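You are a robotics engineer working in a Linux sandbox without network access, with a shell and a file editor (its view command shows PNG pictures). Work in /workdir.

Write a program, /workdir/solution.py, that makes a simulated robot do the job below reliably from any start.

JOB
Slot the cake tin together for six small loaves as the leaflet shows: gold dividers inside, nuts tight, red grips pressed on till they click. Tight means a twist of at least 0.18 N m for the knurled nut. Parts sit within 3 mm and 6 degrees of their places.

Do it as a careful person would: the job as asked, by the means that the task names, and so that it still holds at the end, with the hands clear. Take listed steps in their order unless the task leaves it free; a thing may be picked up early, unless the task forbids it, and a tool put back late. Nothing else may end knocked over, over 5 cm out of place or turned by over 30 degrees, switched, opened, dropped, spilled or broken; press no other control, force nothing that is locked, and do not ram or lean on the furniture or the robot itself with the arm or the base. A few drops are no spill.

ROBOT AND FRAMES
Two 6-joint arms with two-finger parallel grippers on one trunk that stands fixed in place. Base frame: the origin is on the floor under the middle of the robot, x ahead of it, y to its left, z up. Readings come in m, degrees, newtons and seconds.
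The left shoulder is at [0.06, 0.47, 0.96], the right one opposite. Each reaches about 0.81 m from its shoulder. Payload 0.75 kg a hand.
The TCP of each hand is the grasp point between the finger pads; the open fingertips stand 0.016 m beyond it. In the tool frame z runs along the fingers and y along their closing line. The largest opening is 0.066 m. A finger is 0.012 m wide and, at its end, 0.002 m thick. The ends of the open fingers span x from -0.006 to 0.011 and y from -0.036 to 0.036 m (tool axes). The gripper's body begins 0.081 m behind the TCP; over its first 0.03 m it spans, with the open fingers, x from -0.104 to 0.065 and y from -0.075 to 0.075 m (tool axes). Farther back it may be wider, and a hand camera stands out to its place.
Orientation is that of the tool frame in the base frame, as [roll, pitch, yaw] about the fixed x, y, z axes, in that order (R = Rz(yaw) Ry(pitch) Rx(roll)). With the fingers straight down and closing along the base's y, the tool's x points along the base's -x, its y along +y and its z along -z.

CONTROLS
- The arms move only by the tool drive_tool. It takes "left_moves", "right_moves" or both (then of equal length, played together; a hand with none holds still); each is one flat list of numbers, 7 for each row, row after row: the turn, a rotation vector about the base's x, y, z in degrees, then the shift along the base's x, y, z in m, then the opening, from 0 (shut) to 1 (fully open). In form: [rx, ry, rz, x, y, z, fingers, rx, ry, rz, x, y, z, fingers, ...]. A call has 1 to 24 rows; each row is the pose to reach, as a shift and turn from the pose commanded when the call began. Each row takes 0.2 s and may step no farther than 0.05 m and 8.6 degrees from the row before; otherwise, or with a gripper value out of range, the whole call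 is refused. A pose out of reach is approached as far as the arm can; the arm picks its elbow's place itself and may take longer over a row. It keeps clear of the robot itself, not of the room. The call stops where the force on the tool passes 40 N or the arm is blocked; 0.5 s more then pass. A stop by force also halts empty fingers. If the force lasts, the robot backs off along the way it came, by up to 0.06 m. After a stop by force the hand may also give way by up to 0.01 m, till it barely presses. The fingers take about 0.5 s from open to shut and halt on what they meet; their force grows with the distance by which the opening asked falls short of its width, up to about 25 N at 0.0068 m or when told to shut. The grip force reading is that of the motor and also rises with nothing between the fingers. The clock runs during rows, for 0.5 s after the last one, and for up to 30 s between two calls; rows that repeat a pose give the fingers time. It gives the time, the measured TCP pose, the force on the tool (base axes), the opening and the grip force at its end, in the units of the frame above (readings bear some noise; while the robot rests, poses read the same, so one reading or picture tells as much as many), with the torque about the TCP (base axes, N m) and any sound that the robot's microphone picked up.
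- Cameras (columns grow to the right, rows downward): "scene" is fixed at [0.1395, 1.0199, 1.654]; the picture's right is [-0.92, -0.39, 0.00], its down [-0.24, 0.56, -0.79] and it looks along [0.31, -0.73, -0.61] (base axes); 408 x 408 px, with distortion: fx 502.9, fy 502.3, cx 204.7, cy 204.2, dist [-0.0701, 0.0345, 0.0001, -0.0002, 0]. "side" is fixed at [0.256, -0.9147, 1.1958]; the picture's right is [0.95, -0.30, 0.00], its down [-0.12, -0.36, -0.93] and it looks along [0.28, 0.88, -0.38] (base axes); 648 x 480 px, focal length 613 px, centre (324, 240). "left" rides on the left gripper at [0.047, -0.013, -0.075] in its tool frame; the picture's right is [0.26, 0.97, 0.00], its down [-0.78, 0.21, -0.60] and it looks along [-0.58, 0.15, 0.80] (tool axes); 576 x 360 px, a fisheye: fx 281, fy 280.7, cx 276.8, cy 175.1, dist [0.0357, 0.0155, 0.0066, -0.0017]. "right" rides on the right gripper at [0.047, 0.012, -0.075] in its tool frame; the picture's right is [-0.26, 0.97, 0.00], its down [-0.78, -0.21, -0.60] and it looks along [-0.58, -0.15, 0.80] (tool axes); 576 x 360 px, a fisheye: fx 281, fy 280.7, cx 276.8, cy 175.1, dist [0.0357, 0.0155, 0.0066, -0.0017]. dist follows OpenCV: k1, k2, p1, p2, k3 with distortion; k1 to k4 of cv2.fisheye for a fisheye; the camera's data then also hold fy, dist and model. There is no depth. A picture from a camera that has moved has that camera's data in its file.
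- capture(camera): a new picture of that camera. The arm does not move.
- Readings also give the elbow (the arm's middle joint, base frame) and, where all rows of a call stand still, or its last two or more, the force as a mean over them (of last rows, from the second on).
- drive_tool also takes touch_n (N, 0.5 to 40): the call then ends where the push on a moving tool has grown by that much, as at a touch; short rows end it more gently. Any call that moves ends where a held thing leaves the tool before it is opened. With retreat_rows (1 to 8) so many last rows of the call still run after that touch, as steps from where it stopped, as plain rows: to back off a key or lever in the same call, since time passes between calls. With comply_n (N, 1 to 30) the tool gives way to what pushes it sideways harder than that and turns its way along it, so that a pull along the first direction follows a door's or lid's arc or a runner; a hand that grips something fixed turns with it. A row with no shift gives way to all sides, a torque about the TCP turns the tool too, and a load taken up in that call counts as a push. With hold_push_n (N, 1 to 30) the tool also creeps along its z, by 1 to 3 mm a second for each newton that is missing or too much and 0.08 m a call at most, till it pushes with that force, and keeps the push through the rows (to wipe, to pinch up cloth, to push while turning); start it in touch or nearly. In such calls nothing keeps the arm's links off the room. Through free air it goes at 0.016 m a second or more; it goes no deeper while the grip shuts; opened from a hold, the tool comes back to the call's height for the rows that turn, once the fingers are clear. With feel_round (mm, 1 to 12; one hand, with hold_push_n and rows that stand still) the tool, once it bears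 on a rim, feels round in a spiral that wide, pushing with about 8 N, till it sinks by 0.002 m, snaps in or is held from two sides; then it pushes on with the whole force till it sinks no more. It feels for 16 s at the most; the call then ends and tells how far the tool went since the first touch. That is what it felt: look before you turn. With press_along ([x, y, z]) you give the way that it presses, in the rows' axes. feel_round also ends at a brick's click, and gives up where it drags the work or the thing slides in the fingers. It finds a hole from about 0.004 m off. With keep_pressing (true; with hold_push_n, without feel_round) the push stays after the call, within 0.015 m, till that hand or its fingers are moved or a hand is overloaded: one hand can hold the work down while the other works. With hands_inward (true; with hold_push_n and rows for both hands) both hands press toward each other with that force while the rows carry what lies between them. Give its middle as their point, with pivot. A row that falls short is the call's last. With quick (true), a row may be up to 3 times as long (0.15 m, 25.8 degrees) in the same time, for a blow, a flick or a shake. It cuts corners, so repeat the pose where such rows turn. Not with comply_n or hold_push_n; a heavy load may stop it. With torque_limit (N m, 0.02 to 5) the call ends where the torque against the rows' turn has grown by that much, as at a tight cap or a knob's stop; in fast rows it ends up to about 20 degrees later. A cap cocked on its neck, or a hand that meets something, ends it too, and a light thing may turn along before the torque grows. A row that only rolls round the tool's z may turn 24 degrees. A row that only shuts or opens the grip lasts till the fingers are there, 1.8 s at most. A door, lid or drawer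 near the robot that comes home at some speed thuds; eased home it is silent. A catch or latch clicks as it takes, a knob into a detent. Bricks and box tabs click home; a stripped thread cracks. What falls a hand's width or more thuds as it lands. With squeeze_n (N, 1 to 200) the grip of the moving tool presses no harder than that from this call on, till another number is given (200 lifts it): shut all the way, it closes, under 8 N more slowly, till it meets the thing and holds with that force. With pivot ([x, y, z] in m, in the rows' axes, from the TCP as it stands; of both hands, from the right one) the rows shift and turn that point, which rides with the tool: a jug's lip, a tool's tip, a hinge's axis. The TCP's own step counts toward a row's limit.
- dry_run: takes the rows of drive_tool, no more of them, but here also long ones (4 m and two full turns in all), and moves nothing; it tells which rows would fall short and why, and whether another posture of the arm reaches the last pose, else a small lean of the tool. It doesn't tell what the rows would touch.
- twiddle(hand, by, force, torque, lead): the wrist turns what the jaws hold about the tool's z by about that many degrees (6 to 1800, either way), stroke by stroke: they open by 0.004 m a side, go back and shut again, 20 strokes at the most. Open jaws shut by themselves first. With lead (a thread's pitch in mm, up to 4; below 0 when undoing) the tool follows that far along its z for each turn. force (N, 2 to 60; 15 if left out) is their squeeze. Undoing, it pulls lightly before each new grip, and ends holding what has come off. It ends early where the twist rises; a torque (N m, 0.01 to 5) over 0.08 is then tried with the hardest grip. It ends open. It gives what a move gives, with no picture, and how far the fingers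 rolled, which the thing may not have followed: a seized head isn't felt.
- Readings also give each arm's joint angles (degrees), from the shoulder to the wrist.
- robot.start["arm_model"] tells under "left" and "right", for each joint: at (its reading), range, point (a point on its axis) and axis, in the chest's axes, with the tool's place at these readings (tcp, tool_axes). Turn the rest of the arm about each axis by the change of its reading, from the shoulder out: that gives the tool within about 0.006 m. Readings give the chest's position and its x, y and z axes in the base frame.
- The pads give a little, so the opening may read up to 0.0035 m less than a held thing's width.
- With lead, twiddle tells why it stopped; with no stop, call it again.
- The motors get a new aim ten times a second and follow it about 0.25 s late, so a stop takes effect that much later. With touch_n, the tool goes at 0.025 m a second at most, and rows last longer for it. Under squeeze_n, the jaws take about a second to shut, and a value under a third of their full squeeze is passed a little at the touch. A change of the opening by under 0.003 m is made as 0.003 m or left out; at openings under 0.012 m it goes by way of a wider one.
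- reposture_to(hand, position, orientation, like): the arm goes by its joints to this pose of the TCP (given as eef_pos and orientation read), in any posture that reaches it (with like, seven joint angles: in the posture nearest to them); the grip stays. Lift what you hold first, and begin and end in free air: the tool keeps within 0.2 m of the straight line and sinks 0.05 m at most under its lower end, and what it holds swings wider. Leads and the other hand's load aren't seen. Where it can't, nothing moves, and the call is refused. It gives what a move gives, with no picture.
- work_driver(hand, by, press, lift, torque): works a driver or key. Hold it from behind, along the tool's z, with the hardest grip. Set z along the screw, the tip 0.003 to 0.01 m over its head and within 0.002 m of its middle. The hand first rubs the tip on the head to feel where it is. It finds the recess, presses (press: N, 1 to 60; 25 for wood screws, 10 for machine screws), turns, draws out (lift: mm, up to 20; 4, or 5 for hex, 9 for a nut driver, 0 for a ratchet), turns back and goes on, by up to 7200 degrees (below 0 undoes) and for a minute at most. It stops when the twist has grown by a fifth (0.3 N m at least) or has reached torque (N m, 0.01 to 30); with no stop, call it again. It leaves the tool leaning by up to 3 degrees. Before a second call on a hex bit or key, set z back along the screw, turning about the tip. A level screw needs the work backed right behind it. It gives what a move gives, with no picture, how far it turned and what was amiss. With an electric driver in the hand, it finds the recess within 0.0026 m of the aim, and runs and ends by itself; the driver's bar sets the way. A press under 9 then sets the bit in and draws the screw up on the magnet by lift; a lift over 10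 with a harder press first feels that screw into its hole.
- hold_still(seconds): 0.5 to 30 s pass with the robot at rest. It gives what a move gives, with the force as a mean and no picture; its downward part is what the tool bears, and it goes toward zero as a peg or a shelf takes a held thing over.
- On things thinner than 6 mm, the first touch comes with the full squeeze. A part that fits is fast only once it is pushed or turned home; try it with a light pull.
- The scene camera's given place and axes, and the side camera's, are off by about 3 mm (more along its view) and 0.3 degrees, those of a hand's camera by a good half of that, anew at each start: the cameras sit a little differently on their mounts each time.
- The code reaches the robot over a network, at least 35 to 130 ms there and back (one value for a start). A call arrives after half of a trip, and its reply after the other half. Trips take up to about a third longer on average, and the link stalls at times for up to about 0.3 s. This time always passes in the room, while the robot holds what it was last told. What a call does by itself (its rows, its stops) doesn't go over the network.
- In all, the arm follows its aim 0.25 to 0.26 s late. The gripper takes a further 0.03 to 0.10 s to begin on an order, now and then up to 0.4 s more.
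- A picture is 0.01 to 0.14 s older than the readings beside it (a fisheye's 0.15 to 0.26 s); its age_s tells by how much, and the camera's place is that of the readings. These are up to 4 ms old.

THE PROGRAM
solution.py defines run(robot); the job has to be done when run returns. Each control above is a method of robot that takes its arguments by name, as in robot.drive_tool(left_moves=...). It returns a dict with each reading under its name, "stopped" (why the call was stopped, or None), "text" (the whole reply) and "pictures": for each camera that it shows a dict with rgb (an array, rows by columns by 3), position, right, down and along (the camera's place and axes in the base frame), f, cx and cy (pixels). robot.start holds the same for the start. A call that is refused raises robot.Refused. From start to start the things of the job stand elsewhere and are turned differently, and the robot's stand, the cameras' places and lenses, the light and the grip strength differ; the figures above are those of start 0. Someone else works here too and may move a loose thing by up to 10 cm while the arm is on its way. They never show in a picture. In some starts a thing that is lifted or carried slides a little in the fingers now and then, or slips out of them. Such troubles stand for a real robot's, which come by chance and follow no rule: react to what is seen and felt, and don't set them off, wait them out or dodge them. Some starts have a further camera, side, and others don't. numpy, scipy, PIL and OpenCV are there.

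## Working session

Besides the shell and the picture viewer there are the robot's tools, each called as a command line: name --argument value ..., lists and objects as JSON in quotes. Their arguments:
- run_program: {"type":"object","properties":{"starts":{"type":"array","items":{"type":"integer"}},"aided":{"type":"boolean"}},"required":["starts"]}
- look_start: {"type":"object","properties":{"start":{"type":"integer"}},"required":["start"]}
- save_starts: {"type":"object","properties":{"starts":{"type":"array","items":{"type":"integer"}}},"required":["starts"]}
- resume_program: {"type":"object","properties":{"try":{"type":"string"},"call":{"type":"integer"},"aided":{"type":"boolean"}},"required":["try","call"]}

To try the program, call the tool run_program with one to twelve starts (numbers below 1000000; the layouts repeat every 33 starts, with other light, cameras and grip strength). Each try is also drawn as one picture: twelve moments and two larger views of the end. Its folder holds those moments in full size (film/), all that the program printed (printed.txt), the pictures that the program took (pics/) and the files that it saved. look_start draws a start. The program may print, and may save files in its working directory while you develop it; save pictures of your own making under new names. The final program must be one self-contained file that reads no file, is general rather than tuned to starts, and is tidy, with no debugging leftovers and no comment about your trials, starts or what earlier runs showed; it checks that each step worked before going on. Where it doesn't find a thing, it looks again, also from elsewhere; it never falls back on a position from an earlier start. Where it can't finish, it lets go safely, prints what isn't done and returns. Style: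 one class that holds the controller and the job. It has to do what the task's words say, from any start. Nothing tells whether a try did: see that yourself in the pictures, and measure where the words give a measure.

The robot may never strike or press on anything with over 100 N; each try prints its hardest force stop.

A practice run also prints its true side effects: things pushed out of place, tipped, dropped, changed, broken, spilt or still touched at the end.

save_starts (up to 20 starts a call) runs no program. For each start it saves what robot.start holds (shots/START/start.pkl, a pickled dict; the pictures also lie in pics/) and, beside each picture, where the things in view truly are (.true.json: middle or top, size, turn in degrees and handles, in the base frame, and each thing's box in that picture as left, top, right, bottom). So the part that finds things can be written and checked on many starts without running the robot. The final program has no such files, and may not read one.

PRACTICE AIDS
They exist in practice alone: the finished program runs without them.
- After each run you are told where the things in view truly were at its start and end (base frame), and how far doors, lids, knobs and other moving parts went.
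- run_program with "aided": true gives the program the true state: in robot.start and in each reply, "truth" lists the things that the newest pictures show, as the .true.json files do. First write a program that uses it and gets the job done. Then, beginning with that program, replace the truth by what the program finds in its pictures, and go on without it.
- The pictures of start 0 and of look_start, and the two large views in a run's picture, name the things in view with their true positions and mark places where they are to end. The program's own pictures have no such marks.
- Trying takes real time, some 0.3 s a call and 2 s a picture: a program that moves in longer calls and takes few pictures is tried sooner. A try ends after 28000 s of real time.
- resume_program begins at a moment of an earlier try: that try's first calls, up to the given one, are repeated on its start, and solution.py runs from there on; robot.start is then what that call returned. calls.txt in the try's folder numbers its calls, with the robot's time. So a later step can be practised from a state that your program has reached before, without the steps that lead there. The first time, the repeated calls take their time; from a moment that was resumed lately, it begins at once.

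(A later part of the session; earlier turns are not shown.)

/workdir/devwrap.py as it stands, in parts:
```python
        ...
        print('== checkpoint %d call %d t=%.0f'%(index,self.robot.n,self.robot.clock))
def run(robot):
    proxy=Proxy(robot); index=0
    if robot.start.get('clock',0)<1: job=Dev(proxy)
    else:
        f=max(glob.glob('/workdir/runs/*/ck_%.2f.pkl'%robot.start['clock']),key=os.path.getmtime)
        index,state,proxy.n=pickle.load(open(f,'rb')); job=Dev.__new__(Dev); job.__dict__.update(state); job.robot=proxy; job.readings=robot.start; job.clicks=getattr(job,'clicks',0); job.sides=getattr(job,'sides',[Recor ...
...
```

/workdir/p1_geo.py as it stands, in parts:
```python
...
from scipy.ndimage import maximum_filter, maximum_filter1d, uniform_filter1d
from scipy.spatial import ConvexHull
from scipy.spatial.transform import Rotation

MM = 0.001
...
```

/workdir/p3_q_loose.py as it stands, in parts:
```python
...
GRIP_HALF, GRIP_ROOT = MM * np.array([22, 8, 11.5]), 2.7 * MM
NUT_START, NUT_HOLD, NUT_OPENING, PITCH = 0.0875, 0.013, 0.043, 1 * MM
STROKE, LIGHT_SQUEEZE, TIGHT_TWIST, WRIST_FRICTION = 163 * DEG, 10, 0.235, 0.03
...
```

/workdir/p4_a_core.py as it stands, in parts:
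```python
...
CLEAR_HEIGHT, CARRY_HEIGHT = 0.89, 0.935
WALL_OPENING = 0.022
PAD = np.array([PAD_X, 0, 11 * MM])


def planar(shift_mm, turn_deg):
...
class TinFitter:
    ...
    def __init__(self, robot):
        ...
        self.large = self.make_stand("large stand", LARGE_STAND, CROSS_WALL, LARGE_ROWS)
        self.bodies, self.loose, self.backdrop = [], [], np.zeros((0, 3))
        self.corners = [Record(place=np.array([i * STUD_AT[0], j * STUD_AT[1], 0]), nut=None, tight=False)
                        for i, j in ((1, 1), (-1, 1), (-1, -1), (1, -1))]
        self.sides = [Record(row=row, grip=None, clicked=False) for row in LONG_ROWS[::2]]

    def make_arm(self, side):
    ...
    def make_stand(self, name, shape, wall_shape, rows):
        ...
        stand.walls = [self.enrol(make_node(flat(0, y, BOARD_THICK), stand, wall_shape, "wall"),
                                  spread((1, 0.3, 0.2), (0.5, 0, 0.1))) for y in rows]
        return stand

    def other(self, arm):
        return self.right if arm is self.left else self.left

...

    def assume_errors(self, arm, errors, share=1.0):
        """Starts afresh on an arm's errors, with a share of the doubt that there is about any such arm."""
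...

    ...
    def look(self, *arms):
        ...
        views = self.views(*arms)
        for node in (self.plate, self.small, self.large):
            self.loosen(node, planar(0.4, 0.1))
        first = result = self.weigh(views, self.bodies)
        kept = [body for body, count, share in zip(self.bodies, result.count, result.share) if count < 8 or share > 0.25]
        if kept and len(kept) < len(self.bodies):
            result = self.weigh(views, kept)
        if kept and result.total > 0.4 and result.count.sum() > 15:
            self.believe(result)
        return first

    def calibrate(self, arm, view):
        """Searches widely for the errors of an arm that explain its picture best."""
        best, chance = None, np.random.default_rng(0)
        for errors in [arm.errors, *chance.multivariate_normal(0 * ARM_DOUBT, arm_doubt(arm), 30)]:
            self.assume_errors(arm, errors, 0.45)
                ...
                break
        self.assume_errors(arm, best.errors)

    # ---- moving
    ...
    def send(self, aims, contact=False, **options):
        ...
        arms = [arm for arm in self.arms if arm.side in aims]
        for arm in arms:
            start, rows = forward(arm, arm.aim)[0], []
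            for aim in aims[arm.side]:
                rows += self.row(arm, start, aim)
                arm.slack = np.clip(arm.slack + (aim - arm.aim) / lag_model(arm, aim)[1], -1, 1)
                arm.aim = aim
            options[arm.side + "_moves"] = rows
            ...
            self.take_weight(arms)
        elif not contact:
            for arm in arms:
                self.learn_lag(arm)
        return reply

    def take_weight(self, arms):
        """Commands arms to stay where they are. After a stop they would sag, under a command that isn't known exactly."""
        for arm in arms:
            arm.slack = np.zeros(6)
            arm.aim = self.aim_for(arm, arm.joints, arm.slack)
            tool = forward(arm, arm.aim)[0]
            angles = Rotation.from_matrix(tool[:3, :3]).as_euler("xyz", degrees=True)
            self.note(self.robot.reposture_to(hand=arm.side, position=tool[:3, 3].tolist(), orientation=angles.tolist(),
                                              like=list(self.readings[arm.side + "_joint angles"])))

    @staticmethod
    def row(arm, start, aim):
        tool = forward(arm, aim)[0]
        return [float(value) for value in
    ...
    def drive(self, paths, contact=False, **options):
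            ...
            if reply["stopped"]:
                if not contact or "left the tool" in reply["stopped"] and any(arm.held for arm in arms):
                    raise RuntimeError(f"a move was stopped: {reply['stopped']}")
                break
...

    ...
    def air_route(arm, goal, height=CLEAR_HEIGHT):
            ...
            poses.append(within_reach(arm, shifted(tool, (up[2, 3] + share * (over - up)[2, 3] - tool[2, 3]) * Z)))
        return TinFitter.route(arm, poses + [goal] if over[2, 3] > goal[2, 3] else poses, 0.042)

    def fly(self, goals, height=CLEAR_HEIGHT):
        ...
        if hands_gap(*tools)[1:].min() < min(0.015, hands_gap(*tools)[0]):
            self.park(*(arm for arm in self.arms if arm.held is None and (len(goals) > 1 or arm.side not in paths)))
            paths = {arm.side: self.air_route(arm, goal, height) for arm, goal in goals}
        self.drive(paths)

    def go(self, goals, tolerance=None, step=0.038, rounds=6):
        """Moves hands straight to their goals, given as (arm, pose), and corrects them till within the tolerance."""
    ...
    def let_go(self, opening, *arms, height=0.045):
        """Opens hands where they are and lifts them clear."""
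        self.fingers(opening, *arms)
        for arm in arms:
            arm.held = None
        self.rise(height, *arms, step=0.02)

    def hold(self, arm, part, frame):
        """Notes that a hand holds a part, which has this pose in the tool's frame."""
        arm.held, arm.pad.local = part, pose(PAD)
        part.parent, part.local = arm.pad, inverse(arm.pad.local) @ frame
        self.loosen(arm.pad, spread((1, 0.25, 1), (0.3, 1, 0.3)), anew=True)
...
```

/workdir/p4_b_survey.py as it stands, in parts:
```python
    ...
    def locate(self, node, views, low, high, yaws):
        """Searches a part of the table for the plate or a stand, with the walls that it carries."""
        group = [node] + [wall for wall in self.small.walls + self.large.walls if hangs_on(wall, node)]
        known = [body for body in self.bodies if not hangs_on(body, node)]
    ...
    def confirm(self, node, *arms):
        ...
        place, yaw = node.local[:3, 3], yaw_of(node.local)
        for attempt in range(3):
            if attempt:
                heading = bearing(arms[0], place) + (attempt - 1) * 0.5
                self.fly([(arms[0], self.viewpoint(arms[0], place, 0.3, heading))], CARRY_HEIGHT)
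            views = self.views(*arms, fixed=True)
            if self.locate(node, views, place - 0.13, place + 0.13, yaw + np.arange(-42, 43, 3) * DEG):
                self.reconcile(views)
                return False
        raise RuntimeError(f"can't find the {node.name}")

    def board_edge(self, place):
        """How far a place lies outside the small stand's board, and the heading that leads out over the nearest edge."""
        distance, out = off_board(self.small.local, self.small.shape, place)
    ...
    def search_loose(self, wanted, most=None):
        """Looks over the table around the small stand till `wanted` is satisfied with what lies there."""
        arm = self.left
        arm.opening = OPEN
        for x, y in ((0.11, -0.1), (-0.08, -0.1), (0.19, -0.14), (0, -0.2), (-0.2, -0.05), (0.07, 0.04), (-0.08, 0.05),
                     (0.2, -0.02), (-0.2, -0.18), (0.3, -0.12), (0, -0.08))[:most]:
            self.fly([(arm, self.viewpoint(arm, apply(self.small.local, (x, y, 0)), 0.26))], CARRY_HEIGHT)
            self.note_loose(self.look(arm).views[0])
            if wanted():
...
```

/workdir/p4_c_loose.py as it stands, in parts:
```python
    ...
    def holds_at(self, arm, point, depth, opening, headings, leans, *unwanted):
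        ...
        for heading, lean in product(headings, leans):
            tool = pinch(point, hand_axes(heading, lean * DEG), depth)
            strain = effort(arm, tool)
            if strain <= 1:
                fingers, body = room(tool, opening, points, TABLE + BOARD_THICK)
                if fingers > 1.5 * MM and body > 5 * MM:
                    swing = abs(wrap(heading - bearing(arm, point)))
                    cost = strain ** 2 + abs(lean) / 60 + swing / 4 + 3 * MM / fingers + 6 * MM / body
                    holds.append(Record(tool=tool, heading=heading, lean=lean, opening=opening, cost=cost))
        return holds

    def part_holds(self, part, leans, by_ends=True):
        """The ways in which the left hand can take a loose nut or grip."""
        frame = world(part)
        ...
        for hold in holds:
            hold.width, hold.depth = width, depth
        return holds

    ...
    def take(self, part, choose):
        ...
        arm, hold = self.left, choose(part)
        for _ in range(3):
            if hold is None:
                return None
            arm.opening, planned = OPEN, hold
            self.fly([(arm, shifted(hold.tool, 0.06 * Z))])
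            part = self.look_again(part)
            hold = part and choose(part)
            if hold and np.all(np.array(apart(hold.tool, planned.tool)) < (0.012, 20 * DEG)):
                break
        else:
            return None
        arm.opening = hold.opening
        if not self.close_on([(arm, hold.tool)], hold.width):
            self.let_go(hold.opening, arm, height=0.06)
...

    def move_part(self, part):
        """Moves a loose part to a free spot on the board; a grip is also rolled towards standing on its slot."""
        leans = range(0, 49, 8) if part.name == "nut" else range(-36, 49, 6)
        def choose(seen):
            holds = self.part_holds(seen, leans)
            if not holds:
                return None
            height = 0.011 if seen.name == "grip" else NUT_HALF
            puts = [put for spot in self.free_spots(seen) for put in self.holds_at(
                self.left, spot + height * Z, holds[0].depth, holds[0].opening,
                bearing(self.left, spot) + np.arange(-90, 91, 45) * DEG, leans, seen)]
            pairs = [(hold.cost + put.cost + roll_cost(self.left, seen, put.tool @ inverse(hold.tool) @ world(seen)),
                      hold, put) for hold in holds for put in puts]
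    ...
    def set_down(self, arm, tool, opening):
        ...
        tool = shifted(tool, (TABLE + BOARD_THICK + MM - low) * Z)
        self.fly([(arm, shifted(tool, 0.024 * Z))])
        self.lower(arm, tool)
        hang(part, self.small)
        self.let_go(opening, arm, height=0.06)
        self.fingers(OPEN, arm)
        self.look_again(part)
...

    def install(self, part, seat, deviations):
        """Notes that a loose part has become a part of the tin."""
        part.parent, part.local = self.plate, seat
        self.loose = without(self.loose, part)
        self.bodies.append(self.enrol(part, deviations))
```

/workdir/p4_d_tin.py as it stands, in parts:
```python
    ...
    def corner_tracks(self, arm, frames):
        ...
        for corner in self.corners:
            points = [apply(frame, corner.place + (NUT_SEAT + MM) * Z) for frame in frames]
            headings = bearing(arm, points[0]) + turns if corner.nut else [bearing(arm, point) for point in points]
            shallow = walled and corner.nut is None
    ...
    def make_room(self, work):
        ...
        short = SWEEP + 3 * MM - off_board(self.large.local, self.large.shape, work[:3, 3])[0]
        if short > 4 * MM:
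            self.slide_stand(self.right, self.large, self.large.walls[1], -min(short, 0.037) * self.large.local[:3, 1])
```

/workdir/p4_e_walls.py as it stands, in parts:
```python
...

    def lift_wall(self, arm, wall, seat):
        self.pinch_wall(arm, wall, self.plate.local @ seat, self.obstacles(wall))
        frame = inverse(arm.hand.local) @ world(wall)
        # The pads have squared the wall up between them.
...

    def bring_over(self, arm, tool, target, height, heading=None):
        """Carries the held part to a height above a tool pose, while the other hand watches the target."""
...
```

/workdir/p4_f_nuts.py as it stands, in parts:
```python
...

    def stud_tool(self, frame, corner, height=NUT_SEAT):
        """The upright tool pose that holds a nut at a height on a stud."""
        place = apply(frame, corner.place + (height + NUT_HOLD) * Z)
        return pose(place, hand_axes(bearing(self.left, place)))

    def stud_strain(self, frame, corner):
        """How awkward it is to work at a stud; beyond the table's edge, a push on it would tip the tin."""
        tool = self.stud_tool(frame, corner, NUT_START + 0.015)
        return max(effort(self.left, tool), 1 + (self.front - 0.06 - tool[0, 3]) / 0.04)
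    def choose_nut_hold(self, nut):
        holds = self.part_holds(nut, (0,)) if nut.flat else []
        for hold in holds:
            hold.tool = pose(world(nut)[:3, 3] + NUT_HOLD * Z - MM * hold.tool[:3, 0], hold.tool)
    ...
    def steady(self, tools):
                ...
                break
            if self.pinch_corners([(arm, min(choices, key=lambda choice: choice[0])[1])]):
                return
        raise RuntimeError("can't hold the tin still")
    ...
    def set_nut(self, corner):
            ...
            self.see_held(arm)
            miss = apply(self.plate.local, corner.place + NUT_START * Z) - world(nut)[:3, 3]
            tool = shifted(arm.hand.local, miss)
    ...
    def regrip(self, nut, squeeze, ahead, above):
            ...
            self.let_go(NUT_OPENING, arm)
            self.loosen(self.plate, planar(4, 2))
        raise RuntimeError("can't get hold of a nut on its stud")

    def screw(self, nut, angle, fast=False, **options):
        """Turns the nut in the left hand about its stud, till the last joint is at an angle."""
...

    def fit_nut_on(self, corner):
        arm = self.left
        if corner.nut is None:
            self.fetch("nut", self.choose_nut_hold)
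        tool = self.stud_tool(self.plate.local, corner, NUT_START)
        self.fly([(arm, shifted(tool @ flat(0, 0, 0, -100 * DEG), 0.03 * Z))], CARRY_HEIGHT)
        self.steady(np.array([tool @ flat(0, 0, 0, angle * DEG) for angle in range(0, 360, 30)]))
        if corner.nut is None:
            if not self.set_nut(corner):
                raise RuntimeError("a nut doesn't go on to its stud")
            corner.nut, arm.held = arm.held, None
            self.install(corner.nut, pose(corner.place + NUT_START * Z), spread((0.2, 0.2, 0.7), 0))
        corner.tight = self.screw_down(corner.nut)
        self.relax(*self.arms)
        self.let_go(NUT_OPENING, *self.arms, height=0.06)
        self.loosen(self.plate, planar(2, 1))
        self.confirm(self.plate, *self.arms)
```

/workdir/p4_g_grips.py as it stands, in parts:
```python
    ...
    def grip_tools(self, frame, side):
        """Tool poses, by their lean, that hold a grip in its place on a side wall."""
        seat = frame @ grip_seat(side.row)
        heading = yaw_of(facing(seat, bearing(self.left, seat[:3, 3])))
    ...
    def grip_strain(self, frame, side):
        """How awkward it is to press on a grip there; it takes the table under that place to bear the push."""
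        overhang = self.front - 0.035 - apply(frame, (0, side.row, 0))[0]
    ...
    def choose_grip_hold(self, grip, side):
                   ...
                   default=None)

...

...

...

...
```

```bash
cd /workdir; mkdir -p bak7; cp p*.py devwrap.py bak7/
python - <<'E'
import re
def sub(f,a,b,n=1):
    s=open(f).read(); assert s.count(a)>=1,(f,a); assert n!=1 or s.count(a)==1,(f,a,s.count(a)); open(f,'w').write(s.replace(a,b))
f='p4_a_core.py'
sub(f,'''        self.bodies, self.loose, self.backdrop = [], [], np.zeros((0, 3))
        self.corners = [Record(place=np.array([i * STUD_AT[0], j * STUD_AT[1], 0]), nut=None, tight=False)
                        for i, j in ((1, 1), (-1, 1), (-1, -1), (1, -1))]
        self.sides = [Record(row=row, grip=None, clicked=False) for row in LONG_ROWS[::2]]
''','''        self.walls = self.small.walls + self.large.walls
        self.bodies, self.loose, self.fallen, self.front, self.backdrop = [], [], [], None, np.zeros((0, 3))
        self.corners = [Record(name="nut", seat=pose((i * STUD_AT[0], j * STUD_AT[1], NUT_SEAT)), part=None, done=False)
                        for i, j in ((1, 1), (-1, 1), (-1, -1), (1, -1))]
        self.sides = [Record(name="grip", seat=grip_seat(row), part=None, done=False) for row in LONG_ROWS[::2]]
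''')
sub(f,'''for y in rows]
        return stand
''','''for y in rows]
        for wall in stand.walls:
            wall.stand, wall.home, wall.seat, wall.done = stand, wall.local, None, False
        return stand
''')
sub(f,'''    def assume_errors(self''','''    def loosen_walls(self, deviation):
        """The walls in the tin may have slid along the pegs' rows, all together."""
        slide = np.zeros(len(self.doubt))
        for wall in self.walls:
            if wall.parent is self.plate:
                slide[wall.rows[:3]] = deviation * wall.local[0, :3]
        self.doubt += np.outer(slide, slide)

    def assume_errors(self''')
sub(f,'''        for node in (self.plate, self.small, self.large):
            self.loosen(node, planar(0.4, 0.1))
        first = result = self.weigh(views, self.bodies)
        kept = [body for body, count, share in zip(self.bodies, result.count, result.share) if count < 8 or share > 0.25]
        if kept and len(kept) < len(self.bodies):
            result = self.weigh(views, kept)
        if kept and result.total > 0.4 and result.count.sum() > 15:
            self.believe(result)
        return first
''','''        self.loosen_walls(0.2 * MM)
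        for node in (self.plate, self.small, self.large):
            self.loosen(node, planar(0.4, 0.1))
        whole = self.weigh(views, self.bodies)
        for node in (self.plate, self.small, self.large):
            count, share = self.evidence(whole, node)
            if count > 25 and share < 0.52:
                doubt = self.doubt.copy()
                self.loosen(node, planar(9, 2))
                pushed = self.weigh(views, self.bodies, 6000)
                if self.evidence(pushed, node)[1] > max(0.57, share + 0.17):
                    whole = pushed
                else:
                    self.doubt = doubt
        kept = [body for body, count, share in zip(self.bodies, whole.count, whole.share) if count < 8 or share > 0.25]
        result = self.weigh(views, kept, 4000) if 0 < len(kept) < len(self.bodies) else whole
        if kept and result.total > 0.4 and result.count.sum() > 15:
            self.believe(result)
        return whole
''')
sub(f,'''        best, chance = None, np.random.default_rng(0)
        for errors in''','''        best, before, chance = None, (arm.errors, arm.hand.local, self.doubt.copy()), np.random.default_rng(0)
        for errors in''')
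sub(f,'''        self.assume_errors(arm, best.errors)
''','''        if best.share > 0.62 or self.front is None:
            self.assume_errors(arm, best.errors)
        else:
            arm.errors, arm.hand.local, self.doubt = before
''')
sub(f,'''                self.learn_lag(arm)
        return reply

    def take_weight''','''                self.learn_lag(arm)
        for arm in filter(self.has_lost, self.arms):
            raise RuntimeError(f"the {arm.held.name} has slipped out of the fingers")
        return reply

    @staticmethod
    def has_lost(arm):
        return arm.held is not None and arm.gap < arm.grasp / 2

    def take_weight''')
sub(f,'''            self.note(self.robot.reposture_to(hand=arm.side, position=tool[:3, 3].tolist(), orientation=angles.tolist(),
                                              like=list(self.readings[arm.side + "_joint angles"])))
''','''            try:
                self.note(self.robot.reposture_to(hand=arm.side, position=tool[:3, 3].tolist(), orientation=angles.tolist(),
                                                  like=list(self.readings[arm.side + "_joint angles"])))
            except self.robot.Refused:
                arm.aim = arm.joints
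''')
sub(f,'''                if not contact or "left the tool" in reply["stopped"] and any(arm.held for arm in arms):
''','''                if not contact:
''')
sub(f,'''poses + [goal] if over[2, 3] > goal[2, 3] else poses, 0.042)''','''poses + [goal] if over[2, 3] > goal[2, 3] else poses, 0.022 if arm.held else 0.042)''')
sub(f,'''            self.park(*(arm for arm in self.arms if arm.held is None and (len(goals) > 1 or arm.side not in paths)))
''','''            self.park(*(arm for arm in self.arms if arm.opening > 0 and (len(goals) > 1 or arm.side not in paths)))
''')
sub(f,'''    def go(self, goals''','''    def carry(self, arm, goal):
        """Takes a hand with a nut or a grip to its goal, no higher over the table than it has to be."""
        points, held = self.obstacles(), apply(inverse(arm.hand.local) @ world(arm.held), arm.held.shape.points[::3])
        for height in np.arange(0.81, CARRY_HEIGHT, 0.015):
            tools = [true_pose(arm, joints, arm.errors) for joints in self.air_route(arm, goal, height)]
            if all(min(*room(tool, arm.gap, points, TABLE + 0.02), cdist(apply(tool, held), points).min()) > 0.016
                   for tool in tools if tool[2, 3] > height - MM):
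                break
        self.fly([(arm, goal)], height)

    def go(self, goals''')
sub(f,'''        arm.held, arm.pad.local = part, pose(PAD)
''','''        arm.held, arm.grasp, arm.pad.local = part, arm.gap, pose(PAD)
''')
sub('p1_geo.py','''from scipy.spatial import ConvexHull
''','''from scipy.spatial import ConvexHull
from scipy.spatial.distance import cdist
''')

f='p4_b_survey.py'
sub(f,'''for wall in self.small.walls + self.large.walls if''','''for wall in self.walls if''')
sub(f,'''        for x, y in ((0.11, -0.1), (-0.08, -0.1), (0.19, -0.14), (0, -0.2), (-0.2, -0.05), (0.07, 0.04), (-0.08, 0.05),
                     (0.2, -0.02), (-0.2, -0.18), (0.3, -0.12), (0, -0.08))[:most]:
            self.fly([(arm, self.viewpoint(arm, apply(self.small.local, (x, y, 0)), 0.26))], CARRY_HEIGHT)
''','''        places = [apply(self.small.local, (x, y, 0)) for x, y in (
            (0.11, -0.1), (-0.08, -0.1), (0.19, -0.14), (0, -0.2), (-0.2, -0.05), (0.07, 0.04), (-0.08, 0.05),
            (0.2, -0.02), (-0.2, -0.18), (0.3, -0.12), (0, -0.08), (0.2, 0.1), (-0.3, -0.1))]
        for place in (places + list(self.plate.local[:3, 3] + np.c_[circle(0.17, 6), np.zeros(6)]))[:most]:
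            self.fly([(arm, self.viewpoint(arm, place, 0.26))], CARRY_HEIGHT)
''')
sub(f,'''"""Looks over the table around the small stand till''','''"""Looks over the table around the small stand and the tin till''')

f='p4_c_loose.py'
sub(f,'''            tool = pinch(point, hand_axes(heading, lean * DEG), depth)
            strain = effort(arm, tool)
            if strain <= 1:
                fingers, body = room(tool, opening, points, TABLE + BOARD_THICK)
                if fingers > 1.5 * MM and body > 5 * MM:
                    swing = abs(wrap(heading - bearing(arm, point)))
                    cost = strain ** 2 + abs(lean) / 60 + swing / 4 + 3 * MM / fingers + 6 * MM / body
                    holds.append(Record(tool=tool, heading=heading, lean=lean, opening=opening, cost=cost))
''','''            tool = pinch(point, hand_axes(heading, lean * DEG), depth)
            tips = apply(tool, list(product((8 * MM, -2.3 * MM), (-opening / 2, opening / 2), [TIP])))
            raised = max(0, *((TABLE + BOARD_THICK + 2 * MM - tip[2]) * (self.board_edge(tip)[0] < 2 * MM) for tip in tips))
            tool = shifted(tool, raised * Z)
            strain = effort(arm, tool)
            if strain <= 1:
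                fingers, body = room(tool, opening, points, TABLE + BOARD_THICK)
                if fingers > 1.5 * MM and body > 5 * MM:
                    swing = abs(wrap(heading - bearing(arm, point)))
                    cost = strain ** 2 + abs(lean) / 60 + swing / 4 + 3 * MM / fingers + 6 * MM / body + raised / (3 * MM)
                    holds.append(Record(tool=tool, lean=lean, opening=opening, raised=raised, cost=cost))
''')
sub(f,'''        for _ in range(3):
            if hold is None:
                return None
            arm.opening, planned = OPEN, hold
            self.fly([(arm, shifted(hold.tool, 0.06 * Z))])
            part = self.look_again(part)
            hold = part and choose(part)
            if hold and np.all(np.array(apart(hold.tool, planned.tool)) < (0.012, 20 * DEG)):
                break
        else:
            return None
        arm.opening = hold.opening
''','''        for attempt in range(3):
            if hold is None:
                return None
            arm.opening, planned = OPEN, hold
            self.fly([(arm, shifted(hold.tool, 0.06 * Z))])
            if attempt < 2:
                part = self.look_again(part)
                hold = part and choose(part)
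            if hold and np.all(np.array(apart(hold.tool, planned.tool)) < (0.012, 20 * DEG)):
                break
        arm.opening = hold.opening
''')
sub(f,'''    def move_part(self, part):
''','''    def puts(self, part, opening, leans):
        """The ways in which the left hand can set a nut or a grip down on a free spot."""
        height, depth = (0.011, 5 * MM) if part.name == "grip" else (NUT_HALF, 4 * MM)
        return [put for spot in self.free_spots(part) for put in self.holds_at(
            self.left, spot + height * Z, depth, opening, bearing(self.left, spot) + np.arange(-90, 91, 45) * DEG, leans, part)]

    def move_part(self, part):
''')
sub(f,'''            if not holds:
                return None
            height = 0.011 if seen.name == "grip" else NUT_HALF
            puts = [put for spot in self.free_spots(seen) for put in self.holds_at(
                self.left, spot + height * Z, holds[0].depth, holds[0].opening,
                bearing(self.left, spot) + np.arange(-90, 91, 45) * DEG, leans, seen)]
''','''            puts = self.puts(seen, holds[0].opening, leans) if holds else []
''')
sub(f,'''            hold.width, hold.depth = width, depth
''','''            hold.width = width
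''')
sub(f,'''        self.fly([(arm, shifted(tool, 0.024 * Z))])
        self.lower(arm, tool)
        hang(part, self.small)
        self.let_go(opening, arm, height=0.06)
''','''        self.carry(arm, shifted(tool, 0.024 * Z))
        self.lower(arm, tool)
        self.let_go(opening, arm, height=0.06)
''')
sub(f,'''    def install(self, part, seat, deviations):
        """Notes that a loose part has become a part of the tin."""
        part.parent, part.local = self.plate, seat
        self.loose = without(self.loose, part)
        self.bodies.append(self.enrol(part, deviations))
''','''    def install(self, part, place):
        """Notes that a nut has been set on its stud, or a grip on its wall."""
        place.part, part.parent, self.loose = part, self.plate, without(self.loose, part)
        if part.name == "nut":
            part.local, deviations = shifted(place.seat, (NUT_START - NUT_SEAT) * Z), spread((0.2, 0.2, 0.7), 0)
        else:
            part.local, deviations = place.seat, spread((2, 0.5, 2), (2, 2, 1))
        self.bodies.append(self.enrol(part, deviations))
''')
f='p4_a_core.py'
sub(f,'''        self.fingers(opening, *arms)
        for arm in arms:
            arm.held = None
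''','''        for arm in arms:
            if arm.held is not None and arm.held.parent is arm.pad:
                hang(arm.held, self.small)
            arm.held = None
        self.fingers(opening, *arms)
''')

f='p4_d_tin.py'
s=open(f).read().replace('corner.nut','corner.part').replace('apply(frame, corner.place + (NUT_SEAT + MM) * Z)','apply(frame @ corner.seat, MM * Z)'); open(f,'w').write(s)
sub(f,'''        if short > 4 * MM:
            self.slide_stand(self.right, self.large, self.large.walls[1], -min(short, 0.037) * self.large.local[:3, 1])
''','''        short = min(short, 0.037 - apart(self.large.local, self.large.home)[0])
        if short > 4 * MM:
            self.slide_stand(self.right, self.large, self.large.walls[1], -short * self.large.local[:3, 1])
''')
E
sed -n 71,112p p2_vis.py; cat sim.py mock.py | head -120
```

```text
def make_node(frame, parent=None, shape=None, name=""):
    return Record(local=frame.copy(), parent=parent, shape=shape, name=name)


def hang(node, parent):
    """Gives a node another parent, leaving it where it is."""
    frame, node.parent = world(node), parent
    node.local = frame if parent is None else inverse(world(parent)) @ frame


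def without(nodes, *unwanted):
    return [node for node in nodes if not any(node is other for other in unwanted)]


def solids_of(bodies):
    return [(world(body), body.shape.boxes) for body in bodies]


def world(node):
    return node.local if node.parent is None else world(node.parent) @ node.local


def hangs_on(node, other):
    return node is not None and (node is other or hangs_on(node.parent, other))


def make_shape(lines, boxes=(), rods=()):
    """Lines are rows of: point, tangent, half thickness, outward normal, trust, warmth, half strip.

    A line is the rim of a sheet: its near edge always shows, its far edge when the rim faces the camera.
    A line with a strip is a slot, of which both sides show.
    Warmth tells whether the outside is more wood-coloured (1) or less (-1) than the inside.
    Rods are upright cylinders (x, y, bottom, top, radius, trust); boxes (low, high) only hide.
    """
    lines, boxes = np.vstack(lines), np.array(boxes, float).reshape(-1, 2, 3)
    points = [lines[:, :3]] + [box_corners(*box) for box in boxes]
    points += [apply(pose((x, y, top)), np.c_[circle(radius, 6), np.zeros(6)]) for x, y, _, top, radius, _ in rods]
    return Record(lines=lines, boxes=boxes, rods=list(rods), points=np.vstack(points))


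def line(a, b, half, normal=(0, 0, 0), trust=1.0, warmth=0, strip=(0, 0, 0), spacing=4 * MM):
    a, b = np.array(a, float), np.array(b, float)
exec(open('/workdir/mock.py').read())
_d=open('/workdir/dev.py').read(); exec(_d[_d.index('def scene_from_truth'):_d.index('def start')])
find_mount=lambda shot,gap,given:given
class Sim(TinFitter):
    """belief = truth, no pictures; checks plans and clearances"""
    def setup(self,s):
        self.s=s; self.T=truth(s); self.notes=[]; self.robot.watch=self.watch; self.worst={}; self.stage=''
    def say(self,t): self.notes.append(t)
    def survey(self):
        plate,small,large,walls=scene_from_truth(self.T)
        self.plate.local,self.small.local,self.large.local=plate.local,small.local,large.local
        self.bodies=[self.small,*self.small.walls,self.large,*self.large.walls,self.plate]
        for w,g in zip(self.small.walls+self.large.walls,(0,1,0,1,0,1,0)): w.gold=bool(g)
        self.small.home,self.large.home=small.local,large.local
        src=open('/workdir/p4_b_survey.py').read(); src=src[src.index('        self.front ='):src.index('    def tell_pegs')]
        import textwrap; exec(textwrap.dedent(src),globals(),dict(self=self)) if 0 else exec('def f(self):\n'+src+'\nf(self)',dict(globals(),self=self))
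        for t in self.T:
            if 'nut' in t['name'] or 'grip' in t['name']:
                nut='nut' in t['name']; c=np.array(t['centre']); tilt=t['tilt']*DEG; out,h=self.board_edge(c)
                if nut: A=turn(h*Z)@turn(tilt*Y)
                else: A=turn(t['yaw']*DEG*Z)@turn(tilt*X)
                p=make_node(pose(c,A),None,NUT if nut else GRIP,'nut' if nut else 'grip'); p.flat=t['tilt']%90<3 or t['tilt']%90>87; p.range=0.2
                if out<0: hang(p,self.small)
                self.loose.append(p)
    def look(self,*a): return None
    def take_weight(self,arms): pass
    def report(self,*a): pass
    def set_nut(self,c): TinFitter.set_nut(self,c); self.say('nut%.1f'%effort(self.left,self.stud_tool(self.plate.local,c))); return True
    def screw_down(self,c):
        try: TinFitter.screw_down(self,c)
        except RuntimeError: pass
        return True
    def press(self,arm,c): tool=arm.hand.local; self.say('press(%.0f,%.1f)'%(angle_between(tool[:3,2],-Z)/DEG,effort(arm,tool))); return True
    def views(self,*a,**k): return []
    def confirm(self,*a): return True
    def see_held(self,*a): return True
    def search_loose(self,wanted,most=None): return wanted()
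    def look_again(self,part):
        if part.parent is self.small and getattr(part,'dropped',0):
            F=world(part); tilt=angle_between(F[:3,2],Z)/DEG
            if part.name=='nut': F=flat(*F[:2,3],TABLE+BOARD_THICK+NUT_HALF)
            else:
                q=0 if tilt<33 else 2 if tilt>147 else np.sign(F[2,1])
                F=flat(*F[:2,3],TABLE+BOARD_THICK+GRIP_HALF[2-int(q%2)],yaw_of(F))@pose(axes=turn(q*np.pi/2*X))
                self.say('roll%.0f'%tilt)
            part.local=inverse(self.small.local)@F; part.flat=True; part.dropped=0
        return part
    def set_down(self,arm,*a): arm.held.dropped=1; self.say('move_'+arm.held.name); return TinFitter.set_down(self,arm,*a)
    def close_on(self,goals,width,squeeze=200):
        TinFitter.close_on(self,goals,width,squeeze)
        for a,g in goals:
            d=apart(a.hand.local,g)
            if d[0]>2*MM: self.say('MISS%.0f'%(d[0]/MM))
        return True
    def wall_hold(self,*a):
        h=TinFitter.wall_hold(self,*a); self.last=h; return h
    def lift_wall(self,arm,wall,seat):
        TinFitter.lift_wall(self,arm,wall,seat); h=self.last
        self.say('%s(%.0f,%.0f,%.1f)'%(arm.side[0],apply(h.tool,PAD)[0]/MM,angle_between(h.tool[:3,2],-Z)/DEG,h.strain))
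    def slide_stand(self,arm,stand,wall,shift): self.say('slide_%s%.0f'%(stand.name[0],length(shift)/MM)); TinFitter.slide_stand(self,arm,stand,wall,shift)
    def plan_turn(self,frames):
        p=TinFitter.plan_turn(self,frames); self.say('turn%d/%d'%(len(p[0].tools),len(frames))+''.join('n' for t in p if t.width>0.02)); return p
    def watch(self,h,tool,q,gap):
        arm=self.left if h=='left' else self.right; o=self.other(arm); ot=forward(o,self.robot.q[o.side])[0]
        def low(k,v):
            if v<self.worst.get(k,(1,))[0]: self.worst[k]=(v,'/'.join([f.name for f in traceback.extract_stack() if f.name not in ('<module>','trial','watch','low','drive_tool','send','drive')][-3:])+' '+h[0]+str(tool[:3,3].round(2))+str(ot[:3,3].round(2) if k!='body' else ''))
        low('hands',hands_gap(tool,ot)+0.004)
        P=self.obstacles(); n=len(self.backdrop); low('body',room(tool,gap,P[:-n],TABLE)[1]); low('easel',room(tool,gap,P[-n:],0)[1])
        if arm.held is not None and arm.held.name=='wall':
            P=apply(tool@inverse(arm.hand.local)@world(arm.held),arm.held.shape.points); low('wall-hand',min(room(ot,OPEN,P,0)))
def trial(s,steps):
    r=Mock(s,False); j=Sim(r); j.setup(s); t=time.time()
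    try:
        for j.stage in steps: getattr(j,j.stage)()
    except RuntimeError as e: j.say('FAIL %s: %s'%(j.stage,e))
    print(s,'cpu%.0f t%.0f n%d'%(time.time()-t,r.clock,r.n),' '.join(j.notes),{k:'%.0f@%s'%(v[0]/MM,v[1]) for k,v in j.worst.items() if v[0]<0.004},flush=True)
    return j
if __name__=='__main__':
    for s in map(int,sys.argv[2:]): trial(s,sys.argv[1].split(','))
import pickle,sys,glob,traceback
exec(''.join(open(f).read() for f in sorted(glob.glob('/workdir/p[1-4]_*.py'))))
from truthutil import truth
np.set_printoptions(precision=3,suppress=True,linewidth=200)
time=Record(sleep=lambda s:0,time=__import__('time').time)
class Mock:
    """frozen: arms stay, real start pictures. Else kinematic."""
    def __init__(self,s,frozen):
        self.start=pickle.load(open(f'/workdir/shots/{s}/start.pkl','rb')); self.frozen=frozen; self.clock=0; self.n=0; self.watch=None
        self.geo={h:arm_geometry(self.start,h) for h in('left','right')}; self.cmd={}; self.q={}; self.gap={h:0.066 for h in self.geo}
        for h,a in self.geo.items():
            self.q[h]=backward(a,pose(self.start[h+'_eef_pos'],rpy_axes(self.start[h+'_orientation']))); self.cmd[h]=forward(a,self.q[h]-lag_model(a,self.q[h])[0])[0]
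    def capture(self,camera): self.n+=1; return dict(pictures={camera:self.start['pictures'][camera]})
    def drive_tool(self,**k):
        self.n+=1; r=dict(stopped=None,text='',sounds=[]); M={h:np.reshape(k.get(h+'_moves',[]),(-1,7)) for h in self.geo}; rows=max(map(len,M.values())); assert 0<rows<=24; S=dict(self.cmd)
        for i in range(rows):
          for h,a in self.geo.items():
            if len(M[h]):
                row=M[h][i]; s=S[h]; last=self.cmd[h]
                p=pose(s[:3,3]+row[3:6],turn(row[:3]*DEG)@s[:3,:3]); d,t=apart(p,last); rv=turn_of(inverse(last)@p)
                assert d<=0.05 and (t<=8.6*DEG or (t<=24*DEG and length(rv[:2])<1*DEG)) or self.frozen,(d,t/DEG); assert 0<=row[6]<=1
                self.cmd[h]=p; self.gap[h]=row[6]*OPEN
                if not self.frozen:
                    q=backward(a,p); sag,play=lag_model(a,q); self.q[h]=np.clip(self.q[h],q+sag-play,q+sag+play)
                    if self.watch: self.watch(h,forward(a,self.q[h])[0],self.q[h],self.gap[h])
        for h,a in self.geo.items():
            T=forward(a,self.q[h])[0]
            r[h+'_eef_pos']=T[:3,3]; r[h+'_orientation']=Rotation.from_matrix(T[:3,:3]).as_euler('xyz',degrees=True); r[h+'_finger_gap']=0.066 if self.frozen else self.gap[h]
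            r[h+'_ft_force']=r[h+'_wrist_torque']=np.zeros(3)
        self.clock+=0.2*rows+0.6; r['clock']=self.clock
        return r
```

```bash
cd /workdir; cat > ed.py <<'E'
def sub(f,a,b,n=1):
    s=open(f).read(); assert s.count(a)>=1,(f,a); assert n!=1 or s.count(a)==1,(f,a,s.count(a)); open(f,'w').write(s.replace(a,b))
def cut(f,a,b,new):
    "replace from marker a up to (not incl.) marker b; b=None: to the end"
    s=open(f).read(); i=s.index(a); j=len(s) if b is None else s.index(b,i+1); open(f,'w').write(s[:i]+new+s[j:])
E
python - <<'E'
from ed import *
sub('p4_a_core.py','''            if arm.held is not None and arm.held.parent is arm.pad:
                hang(arm.held, self.small)
''','')
sub('p4_c_loose.py','''        self.lower(arm, tool)
        self.let_go(opening''','''        self.lower(arm, tool)
        hang(part, self.small)
        self.let_go(opening''')
f='p4_e_walls.py'
sub(f,'''    def lift_wall(self, arm, wall, seat):
        self.pinch_wall(arm, wall, self.plate.local @ seat, self.obstacles(wall))
''','''    def lift_wall(self, arm, wall):
        self.pinch_wall(arm, wall, self.plate.local @ wall.seat, self.obstacles(wall))
''')
cut(f,'    def bring_over',None,'''    def watch(self, watcher, target, tool, heading=None):
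        """Takes a hand to where it sees the target and leaves room for the other hand at and above a tool pose."""
        watcher.opening = OPEN
        poses = [shifted(tool, rise * Z) for rise in (0, 0.06, 0.12)]
        self.fly([(watcher, self.viewpoint(watcher, target, 0.27, heading, 45, poses))], CARRY_HEIGHT)

    def watch_wall(self, watcher, wall, tool):
        goal = self.plate.local @ wall.seat
        heading = yaw_of(facing(goal @ flat(0, 0, 0, np.pi / 2), bearing(watcher, goal[:3, 3])))
        self.watch(watcher, goal[:3, 3] + 0.06 * Z, tool, heading)

    def lower_wall(self, arm, wall):
        """Lowers the held wall into its seat, setting it straight before each narrow place. Returns the height left."""
        tool = self.tool_for(arm, wall.seat)
        self.watch_wall(self.other(arm), wall, tool)
        self.fly([(arm, shifted(tool, 0.098 * Z))], CARRY_HEIGHT)
        gates, blocks = [0.084, 0.074, 0.039] if wall.shape is CROSS_WALL else [0.084, 0.02], 0
        while blocks < len(FEELING):
            self.see_held(arm, self.other(arm))
            tool = self.tool_for(arm, wall.seat @ pose(FEELING[blocks]))
            height = gates.pop(0)
            self.go([(arm, within_reach(arm, shifted(tool, height * Z)))], 0.9 * MM, 0.012, rounds=4)
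            if gates and gates[0] > 0.07:
                continue
            end = gates[0] + 4 * MM if gates else 0
            left = self.lower(arm, shifted(tool, end * Z))
            if left < 4 * MM and not gates:
                return left
            if left >= 4 * MM:
                gates.insert(0, left + end + 6 * MM)
                blocks += 1
        raise RuntimeError("a wall doesn't go down into its place")

    def seat_error(self, wall):
        """Looks at a wall in the tin. Returns how far it stands off its place; the slots leave a cross wall only its height."""
        self.look(*self.arms)
        misses = apply(wall.local, wall.shape.points) - apply(wall.seat, wall.shape.points)
        misses[:, 2] = np.maximum(misses[:, 2], 0)
        return 0.8 * misses[:, 2].max() if wall.shape is CROSS_WALL else length(misses).max()

    def place_wall(self, arm, wall, row):
        seat = self.plate.local @ wall_seat(row, wall.shape is CROSS_WALL)
        wall.seat = inverse(self.plate.local) @ facing(seat, yaw_of(world(wall)))
        for attempt in range(4):
            if wall.parent is self.plate and self.seat_error(wall) < (2.5 + attempt / 4) * MM:
                wall.done = True
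                return
            if arm.held is None:
                self.lift_wall(arm, wall)
            left = self.lower_wall(arm, wall)
            hang(wall, self.plate)
            wall.local = wall.seat @ pose((inverse(wall.seat) @ wall.local)[:3, 3] * X)
            self.loosen(wall, spread((1.5, 0.6, 1.5 + max(0, left) / MM / 2), (1, 0.7, 0.3)), anew=True)
            if wall.shape is CROSS_WALL:
                self.loosen_walls(MM)
                for long_wall in self.small.walls:
                    self.loosen(long_wall, spread((0.5, 0.2, 0), (0.7, 0, 0)))
            self.let_go(0.016, arm, height=0.06)
        raise RuntimeError("a wall doesn't stay in its place")

    def place_walls(self, arm, stand, golden, rows):
        """Moves the silver or the gold walls of a stand into the tin, the far ones first."""
        walls = [wall for wall in stand.walls[::-1] if wall.gold == golden]
        for wall, row in zip(walls, self.far_first(rows, stand is self.large, self.plate.local)):
            if not wall.done:
                self.place_wall(arm, wall, row)

    def walls_offset(self):
        """Looks how far the slotted walls stand from the plate's middle, along the pegs' rows."""
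        self.loosen_walls(1.5 * MM)
        self.look(*self.arms)
        return np.mean([apply(wall.local, WALL_HIGH / 2 * Z)[0] - wall.seat[0, 3] for wall in self.large.walls])

    def centre_walls(self):
        """Slides the slotted walls to the plate's middle, as the pegs don't hold them there."""
        arm = self.right
        wall = min((wall for wall in self.large.walls if wall.gold), key=lambda wall: world(wall)[0, 3])
        tool = world(wall) @ self.wall_hold(arm, wall, [world(wall)] * 2).tool
        self.watch_wall(self.left, wall, tool)
        self.fly([(arm, shifted(tool, 0.06 * Z))])
        for attempt in range(4):
            if abs(self.walls_offset()) < (0.9 + attempt / 4) * MM:
                return
            self.pinch_wall(arm, wall, world(wall), self.backdrop)
            before, first = arm.hand.local, self.walls_offset()
            offset, lead = first, 0
            for _ in range(6):
                if offset * np.sign(first) < 0.4 * MM:
                    break
                lead -= offset + 0.3 * MM * np.sign(first)
                self.drive({arm.side: self.route(arm, [shifted(before, lead * self.plate.local[:3, 0])])}, True)
                offset = self.walls_offset()
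            self.relax(arm)
            self.let_go(0.016, arm, height=0.06)
        raise RuntimeError("the walls don't stay in the plate's middle")
''')
sub('p4_a_core.py','''WALL_OPENING = 0.022
''','''WALL_OPENING = 0.022
# Where to try a wall next, along and across itself, each time that it meets something on its way down.
FEELING = MM * np.array([(0, 0, 0), (0, 0, 0), (0, 1.5, 0), (0, -1.5, 0), (2, 0, 0), (-2, 0, 0)])
''')

f='p4_f_nuts.py'
sub(f,'''    def stud_tool(self, frame, corner, height=NUT_SEAT):
        """The upright tool pose that holds a nut at a height on a stud."""
        place = apply(frame, corner.place + (height + NUT_HOLD) * Z)
''','''    def stud_tool(self, frame, corner, above=0.0):
        """The upright tool pose that holds a nut so far above the beginning of a stud's thread."""
        place = apply(frame @ corner.seat, (THREAD + above + NUT_HOLD) * Z)
''')
sub(f,'NUT_START + 0.015)','0.015)')
sub(f,'''        holds = self.part_holds(nut, (0,)) if nut.flat else []
''','''        holds = [hold for hold in self.part_holds(nut, (0,)) if nut.flat and hold.raised < MM]
''')
sub(f,'''            if self.pinch_corners([(arm, min(choices, key=lambda choice: choice[0])[1])]):
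''','''            track = min(choices, key=lambda choice: choice[0])[1]
            # So light a squeeze would slip before it could undo a nut.
            track.squeeze = 8 if track.width > NUT_RADIUS else track.squeeze
            if self.pinch_corners([(arm, track)]):
''')
sub(f,'apply(self.plate.local, corner.place + NUT_START * Z)','apply(self.plate.local @ corner.seat, THREAD * Z)')
sub(f,'''            self.loosen(self.plate, planar(4, 2))
        raise RuntimeError("can't get hold of a nut on its stud")
''','''            self.loosen(self.plate, planar(4, 2))
        self.fallen.append(nut)
        raise RuntimeError("can't get hold of a nut on its stud")
''')
cut(f,'    def fit_nut_on',None,'''    def fit_nut_on(self, corner):
        arm = self.left
        if corner.part is None:
            self.fetch("nut", self.choose_nut_hold)
        tool = self.stud_tool(self.plate.local, corner)
        self.steady(np.array([tool @ flat(0, 0, 0, angle * DEG) for angle in range(0, 360, 30)]))
        if corner.part is None:
            self.carry(arm, shifted(self.stud_tool(self.plate.local, corner) @ flat(0, 0, 0, -100 * DEG), 0.025 * Z))
            if not self.set_nut(corner):
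                raise RuntimeError("a nut doesn't go on to its stud")
            self.install(arm.held, corner)
            arm.held = None
        else:
            arm.opening = NUT_OPENING
            self.fly([(arm, shifted(tool, 0.05 * Z))])
        corner.done = self.screw_down(corner.part)
        self.relax(*self.arms)
        self.let_go(NUT_OPENING, *self.arms, height=0.06)
        self.loosen(self.plate, planar(2, 1))
        self.confirm(self.plate, *self.arms)
        if not corner.done:
            raise RuntimeError("a nut doesn't get tight")
''')
sub('p3_q_loose.py','NUT_START, NUT_HOLD, NUT_OPENING, PITCH = 0.0875,','THREAD, NUT_HOLD, NUT_OPENING, PITCH = 6.2 * MM,')
sub('p4_c_loose.py','(NUT_START - NUT_SEAT) * Z','THREAD * Z')

f='p4_g_grips.py'
sub(f,'seat = frame @ grip_seat(side.row)','seat = frame @ side.seat')
sub(f,'apply(frame, (0, side.row, 0))[0]','(frame @ side.seat)[0, 3]')
sub(f,'''        return min(self.part_holds(grip, leans, by_ends=False), key=lambda hold: hold.cost + 2 * efforts[hold.lean] ** 2,
                   default=None)
''','''        holds = [hold for hold in self.part_holds(grip, leans, by_ends=False) if hold.raised < MM]
        return min(holds, key=lambda hold: hold.cost + 2 * efforts[hold.lean] ** 2, default=None)
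''')
cut(f,'    def set_grip','    def press_from_above','''    def set_grip(self, side):
        """Brings the held grip's slot down over a side wall. False if it doesn't go on."""
        arm, grip = self.left, self.left.held
        heading = yaw_of(self.grip_tools(self.plate.local, side)[0] @ inverse(arm.hand.local) @ world(grip))
        side.seat = inverse(self.plate.local) @ facing(self.plate.local @ side.seat, heading)
        tool = self.tool_for(arm, side.seat)
        self.watch(self.right, (self.plate.local @ side.seat)[:3, 3], tool)
        self.carry(arm, shifted(tool, 0.04 * Z))
        for height in (0.026, *[0.018] * 5):
            self.see_held(arm, self.right)
            tool = self.tool_for(arm, side.seat)
            self.go([(arm, shifted(tool, height * Z))], 0.8 * MM, 0.012)
            if height < 0.02 and self.lower(arm, tool, 6 * MM) < 7 * MM:
                return True
        return False

''')
sub(f,'side.grip','side.part',0)
cut(f,'    def fit_grip_on',None,'''    def fit_grip_on(self, side):
        arm = self.left
        if side.part is None:
            hold, clicks = self.fetch("grip", lambda grip: self.choose_grip_hold(grip, side)), self.clicks
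            if not self.set_grip(side):
                raise RuntimeError("a grip doesn't go on to its wall")
            self.install(arm.held, side)
            arm.held = None
            side.done = self.press(arm, clicks)
            self.let_go(hold.opening, arm, height=0.06)
            self.look(*self.arms)
        for _ in range(2):
            side.done = side.done or self.press_from_above(side)
        if not side.done:
            self.fallen.append(side.part)
            raise RuntimeError("a grip doesn't click")
''')
open('p4_h_job.py','w').write('''
    # ---- mishaps

    def shows(self, part):
        """Looks at a part from up to two sides. True if it is where it is believed to be."""
        place = apply(world(part), part.shape.points.mean(0))
        arm = min((arm for arm in self.arms if arm.held is None), key=lambda arm: length(place - arm.shoulder))
        arm.opening = OPEN
        for swing in (0.5, -0.5):
            tool = self.viewpoint(arm, place, 0.2, bearing(arm, place) + swing, 55, self.other(arm).hand.local)
            self.fly([(arm, tool)], CARRY_HEIGHT)
            count, share = self.evidence(self.look(arm), part)
            if count > 8 and share > 0.45:
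                return True
        return False

    def find_fallen(self, part):
        """Sees whether a part has dropped into a place of its own. A nut or a grip that hasn't is searched for later."""
        last = world(part)
        if part.name == "wall":
            rests = [(part.stand, part.home), (self.plate, part.seat), (self.plate, shifted(part.seat, SLOT_DEEP * Z))]
            for part.parent, part.local in sorted(rests, key=lambda rest: length((rest[0].local @ rest[1] - last)[:2, 3])):
                self.loosen(part, spread((8, 0.6, 2), (2, 1.5, 0.3)), anew=True)
                if self.shows(part):
                    return
            raise RuntimeError("a wall has fallen over")
        self.loose = without(self.loose, part)
        for place in self.corners + self.sides:
            if place.part is None and place.name == part.name and apart(self.plate.local @ place.seat, last)[0] < 0.03:
                self.install(part, place)
            if place.part is part and not self.shows(part):
                place.part, self.bodies, self.nodes = None, without(self.bodies, part), without(self.nodes, part)

    def free_hands(self):
        """Takes the load off the hands, opens those that carry nothing, and lifts them clear."""
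        for arm in filter(self.has_lost, self.arms):
            hang(arm.held, None)
            self.fallen.append(arm.held)
            arm.held = None
        self.relax(*self.arms)
        for arm in self.arms:
            if arm.held is None:
                self.let_go(min(OPEN, max(arm.opening, arm.gap + 0.016)), arm, height=0.06)
            else:
                self.rise(max(0, CARRY_HEIGHT - arm.hand.local[2, 3]) if arm.held.name == "wall" else 0.025, arm, step=0.012)

    def put_back(self, arm):
        """Sets a held wall back into its stand, or a nut or a grip on to the board."""
        part = arm.held
        if part.name == "wall":
            tool = part.stand.local @ part.home @ inverse(world(part)) @ arm.hand.local
            self.fly([(arm, shifted(tool, 0.03 * Z))], CARRY_HEIGHT)
            self.go([(arm, shifted(tool, 0.025 * Z))], MM)
            self.lower(arm, tool)
            hang(part, part.stand)
            self.let_go(WALL_OPENING, arm, height=0.06)
        else:
            puts = self.puts(part, arm.gap + 0.016, range(0, 33, 8))
            held = inverse(arm.hand.local) @ world(part)
            put = min(puts, key=lambda put: put.cost + angle_between((put.tool @ held)[:3, 2], Z) / (10 * DEG))
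            self.set_down(arm, put.tool, put.opening)

    def recover(self):
        """Gets the hands free, and sees where things are now."""
        self.free_hands()
        if self.front is None:
            return
        for node in (self.plate, self.small, self.large):
            self.loosen(node, planar(3, 1))
        if self.left.held is not None and self.left.held.name != "wall":
            self.put_back(self.left)
        arm, place = self.left if self.left.held is None else self.right, self.plate.local[:3, 3]
        arm.opening = OPEN
        self.fly([(arm, self.viewpoint(arm, place, 0.3, avoid=self.other(arm).hand.local))], CARRY_HEIGHT)
        self.confirm(self.plate, arm)
        while self.fallen:
            self.find_fallen(self.fallen[0])
            self.fallen.pop(0)

    def persist(self, step):
        """Does a step, and takes it up again after a mishap. False if it can't be done."""
        for attempt in range(10):
            try:
                if attempt:
                    self.recover()
                step()
                return True
            except Exception as trouble:
                print("Trouble:", trouble)
        return False

    # ---- the steps of the leaflet

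    def prepare(self):
        work = self.work_pose()
        self.make_room(work)
        self.turn_tin(work)
        self.park(self.right)

    def side_walls(self):
        if self.small.walls[-1].parent is self.small and (slide := self.stand_slide(self.plate.local)).any():
            self.slide_stand(self.left, self.small, self.small.walls[0], slide)
        self.place_walls(self.left, self.small, False, LONG_ROWS[::2])

    def middle_divider(self):
        wall = next(wall for wall in self.small.walls if wall.gold)
        back = (self.small.home - self.small.local)[:3, 3]
        if wall.parent is self.small and length(back) > 0.042:
            self.slide_stand(self.left, self.small, wall, back - 0.034 * unit(back))
        self.place_walls(self.left, self.small, True, LONG_ROWS[1:2])
        self.park(self.left)

    def end_walls(self):
        self.place_walls(self.right, self.large, False, CROSS_ROWS[::3])

    def cross_dividers(self):
        self.place_walls(self.right, self.large, True, CROSS_ROWS[1:3])
        self.centre_walls()

    def fit_all(self, places, strain, fit_on):
        """Puts a nut on each stud or a grip on each side wall, beginning with any that is half done."""
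        while bare := sorted((place for place in places if not place.done), key=lambda place: place.part is None):
            fit_on(self.present(bare, strain))

    def nuts(self):
        self.fit_all(self.corners, self.stud_strain, self.fit_nut_on)

    def grips(self):
        self.fit_all(self.sides, self.grip_strain, self.fit_grip_on)

    def withdraw(self):
        for arm in self.arms:
            if arm.held is not None:
                self.put_back(arm)
        self.park(*self.arms)

    def steps(self):
        return [self.survey, self.prepare, self.side_walls, self.middle_divider, self.end_walls, self.cross_dividers,
                self.nuts, self.grips]

    def do_job(self):
        self.take_weight(self.arms)
        steps = self.steps()
        while steps and self.persist(steps[0]):
            steps.pop(0)
        if steps:
            print("Not done:", ", ".join(step.__name__.replace("_", " ") for step in steps))
            self.fallen = []
            self.persist(self.free_hands)
        self.persist(self.withdraw)
''')
open('p5_run.py','w').write('''

def run(robot):
    TinFitter(robot).do_job()
''')
E
grep -n "NUT_START\|\.place\b\|\.tight\|\.clicked\|\.row\b\|bring_over" p[1-5]_*.py
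```

```text
p4_a_core.py:214:                rows += self.row(arm, start, aim)
p4_f_nuts.py:140:                twists.append(self.tighten(nut))
```

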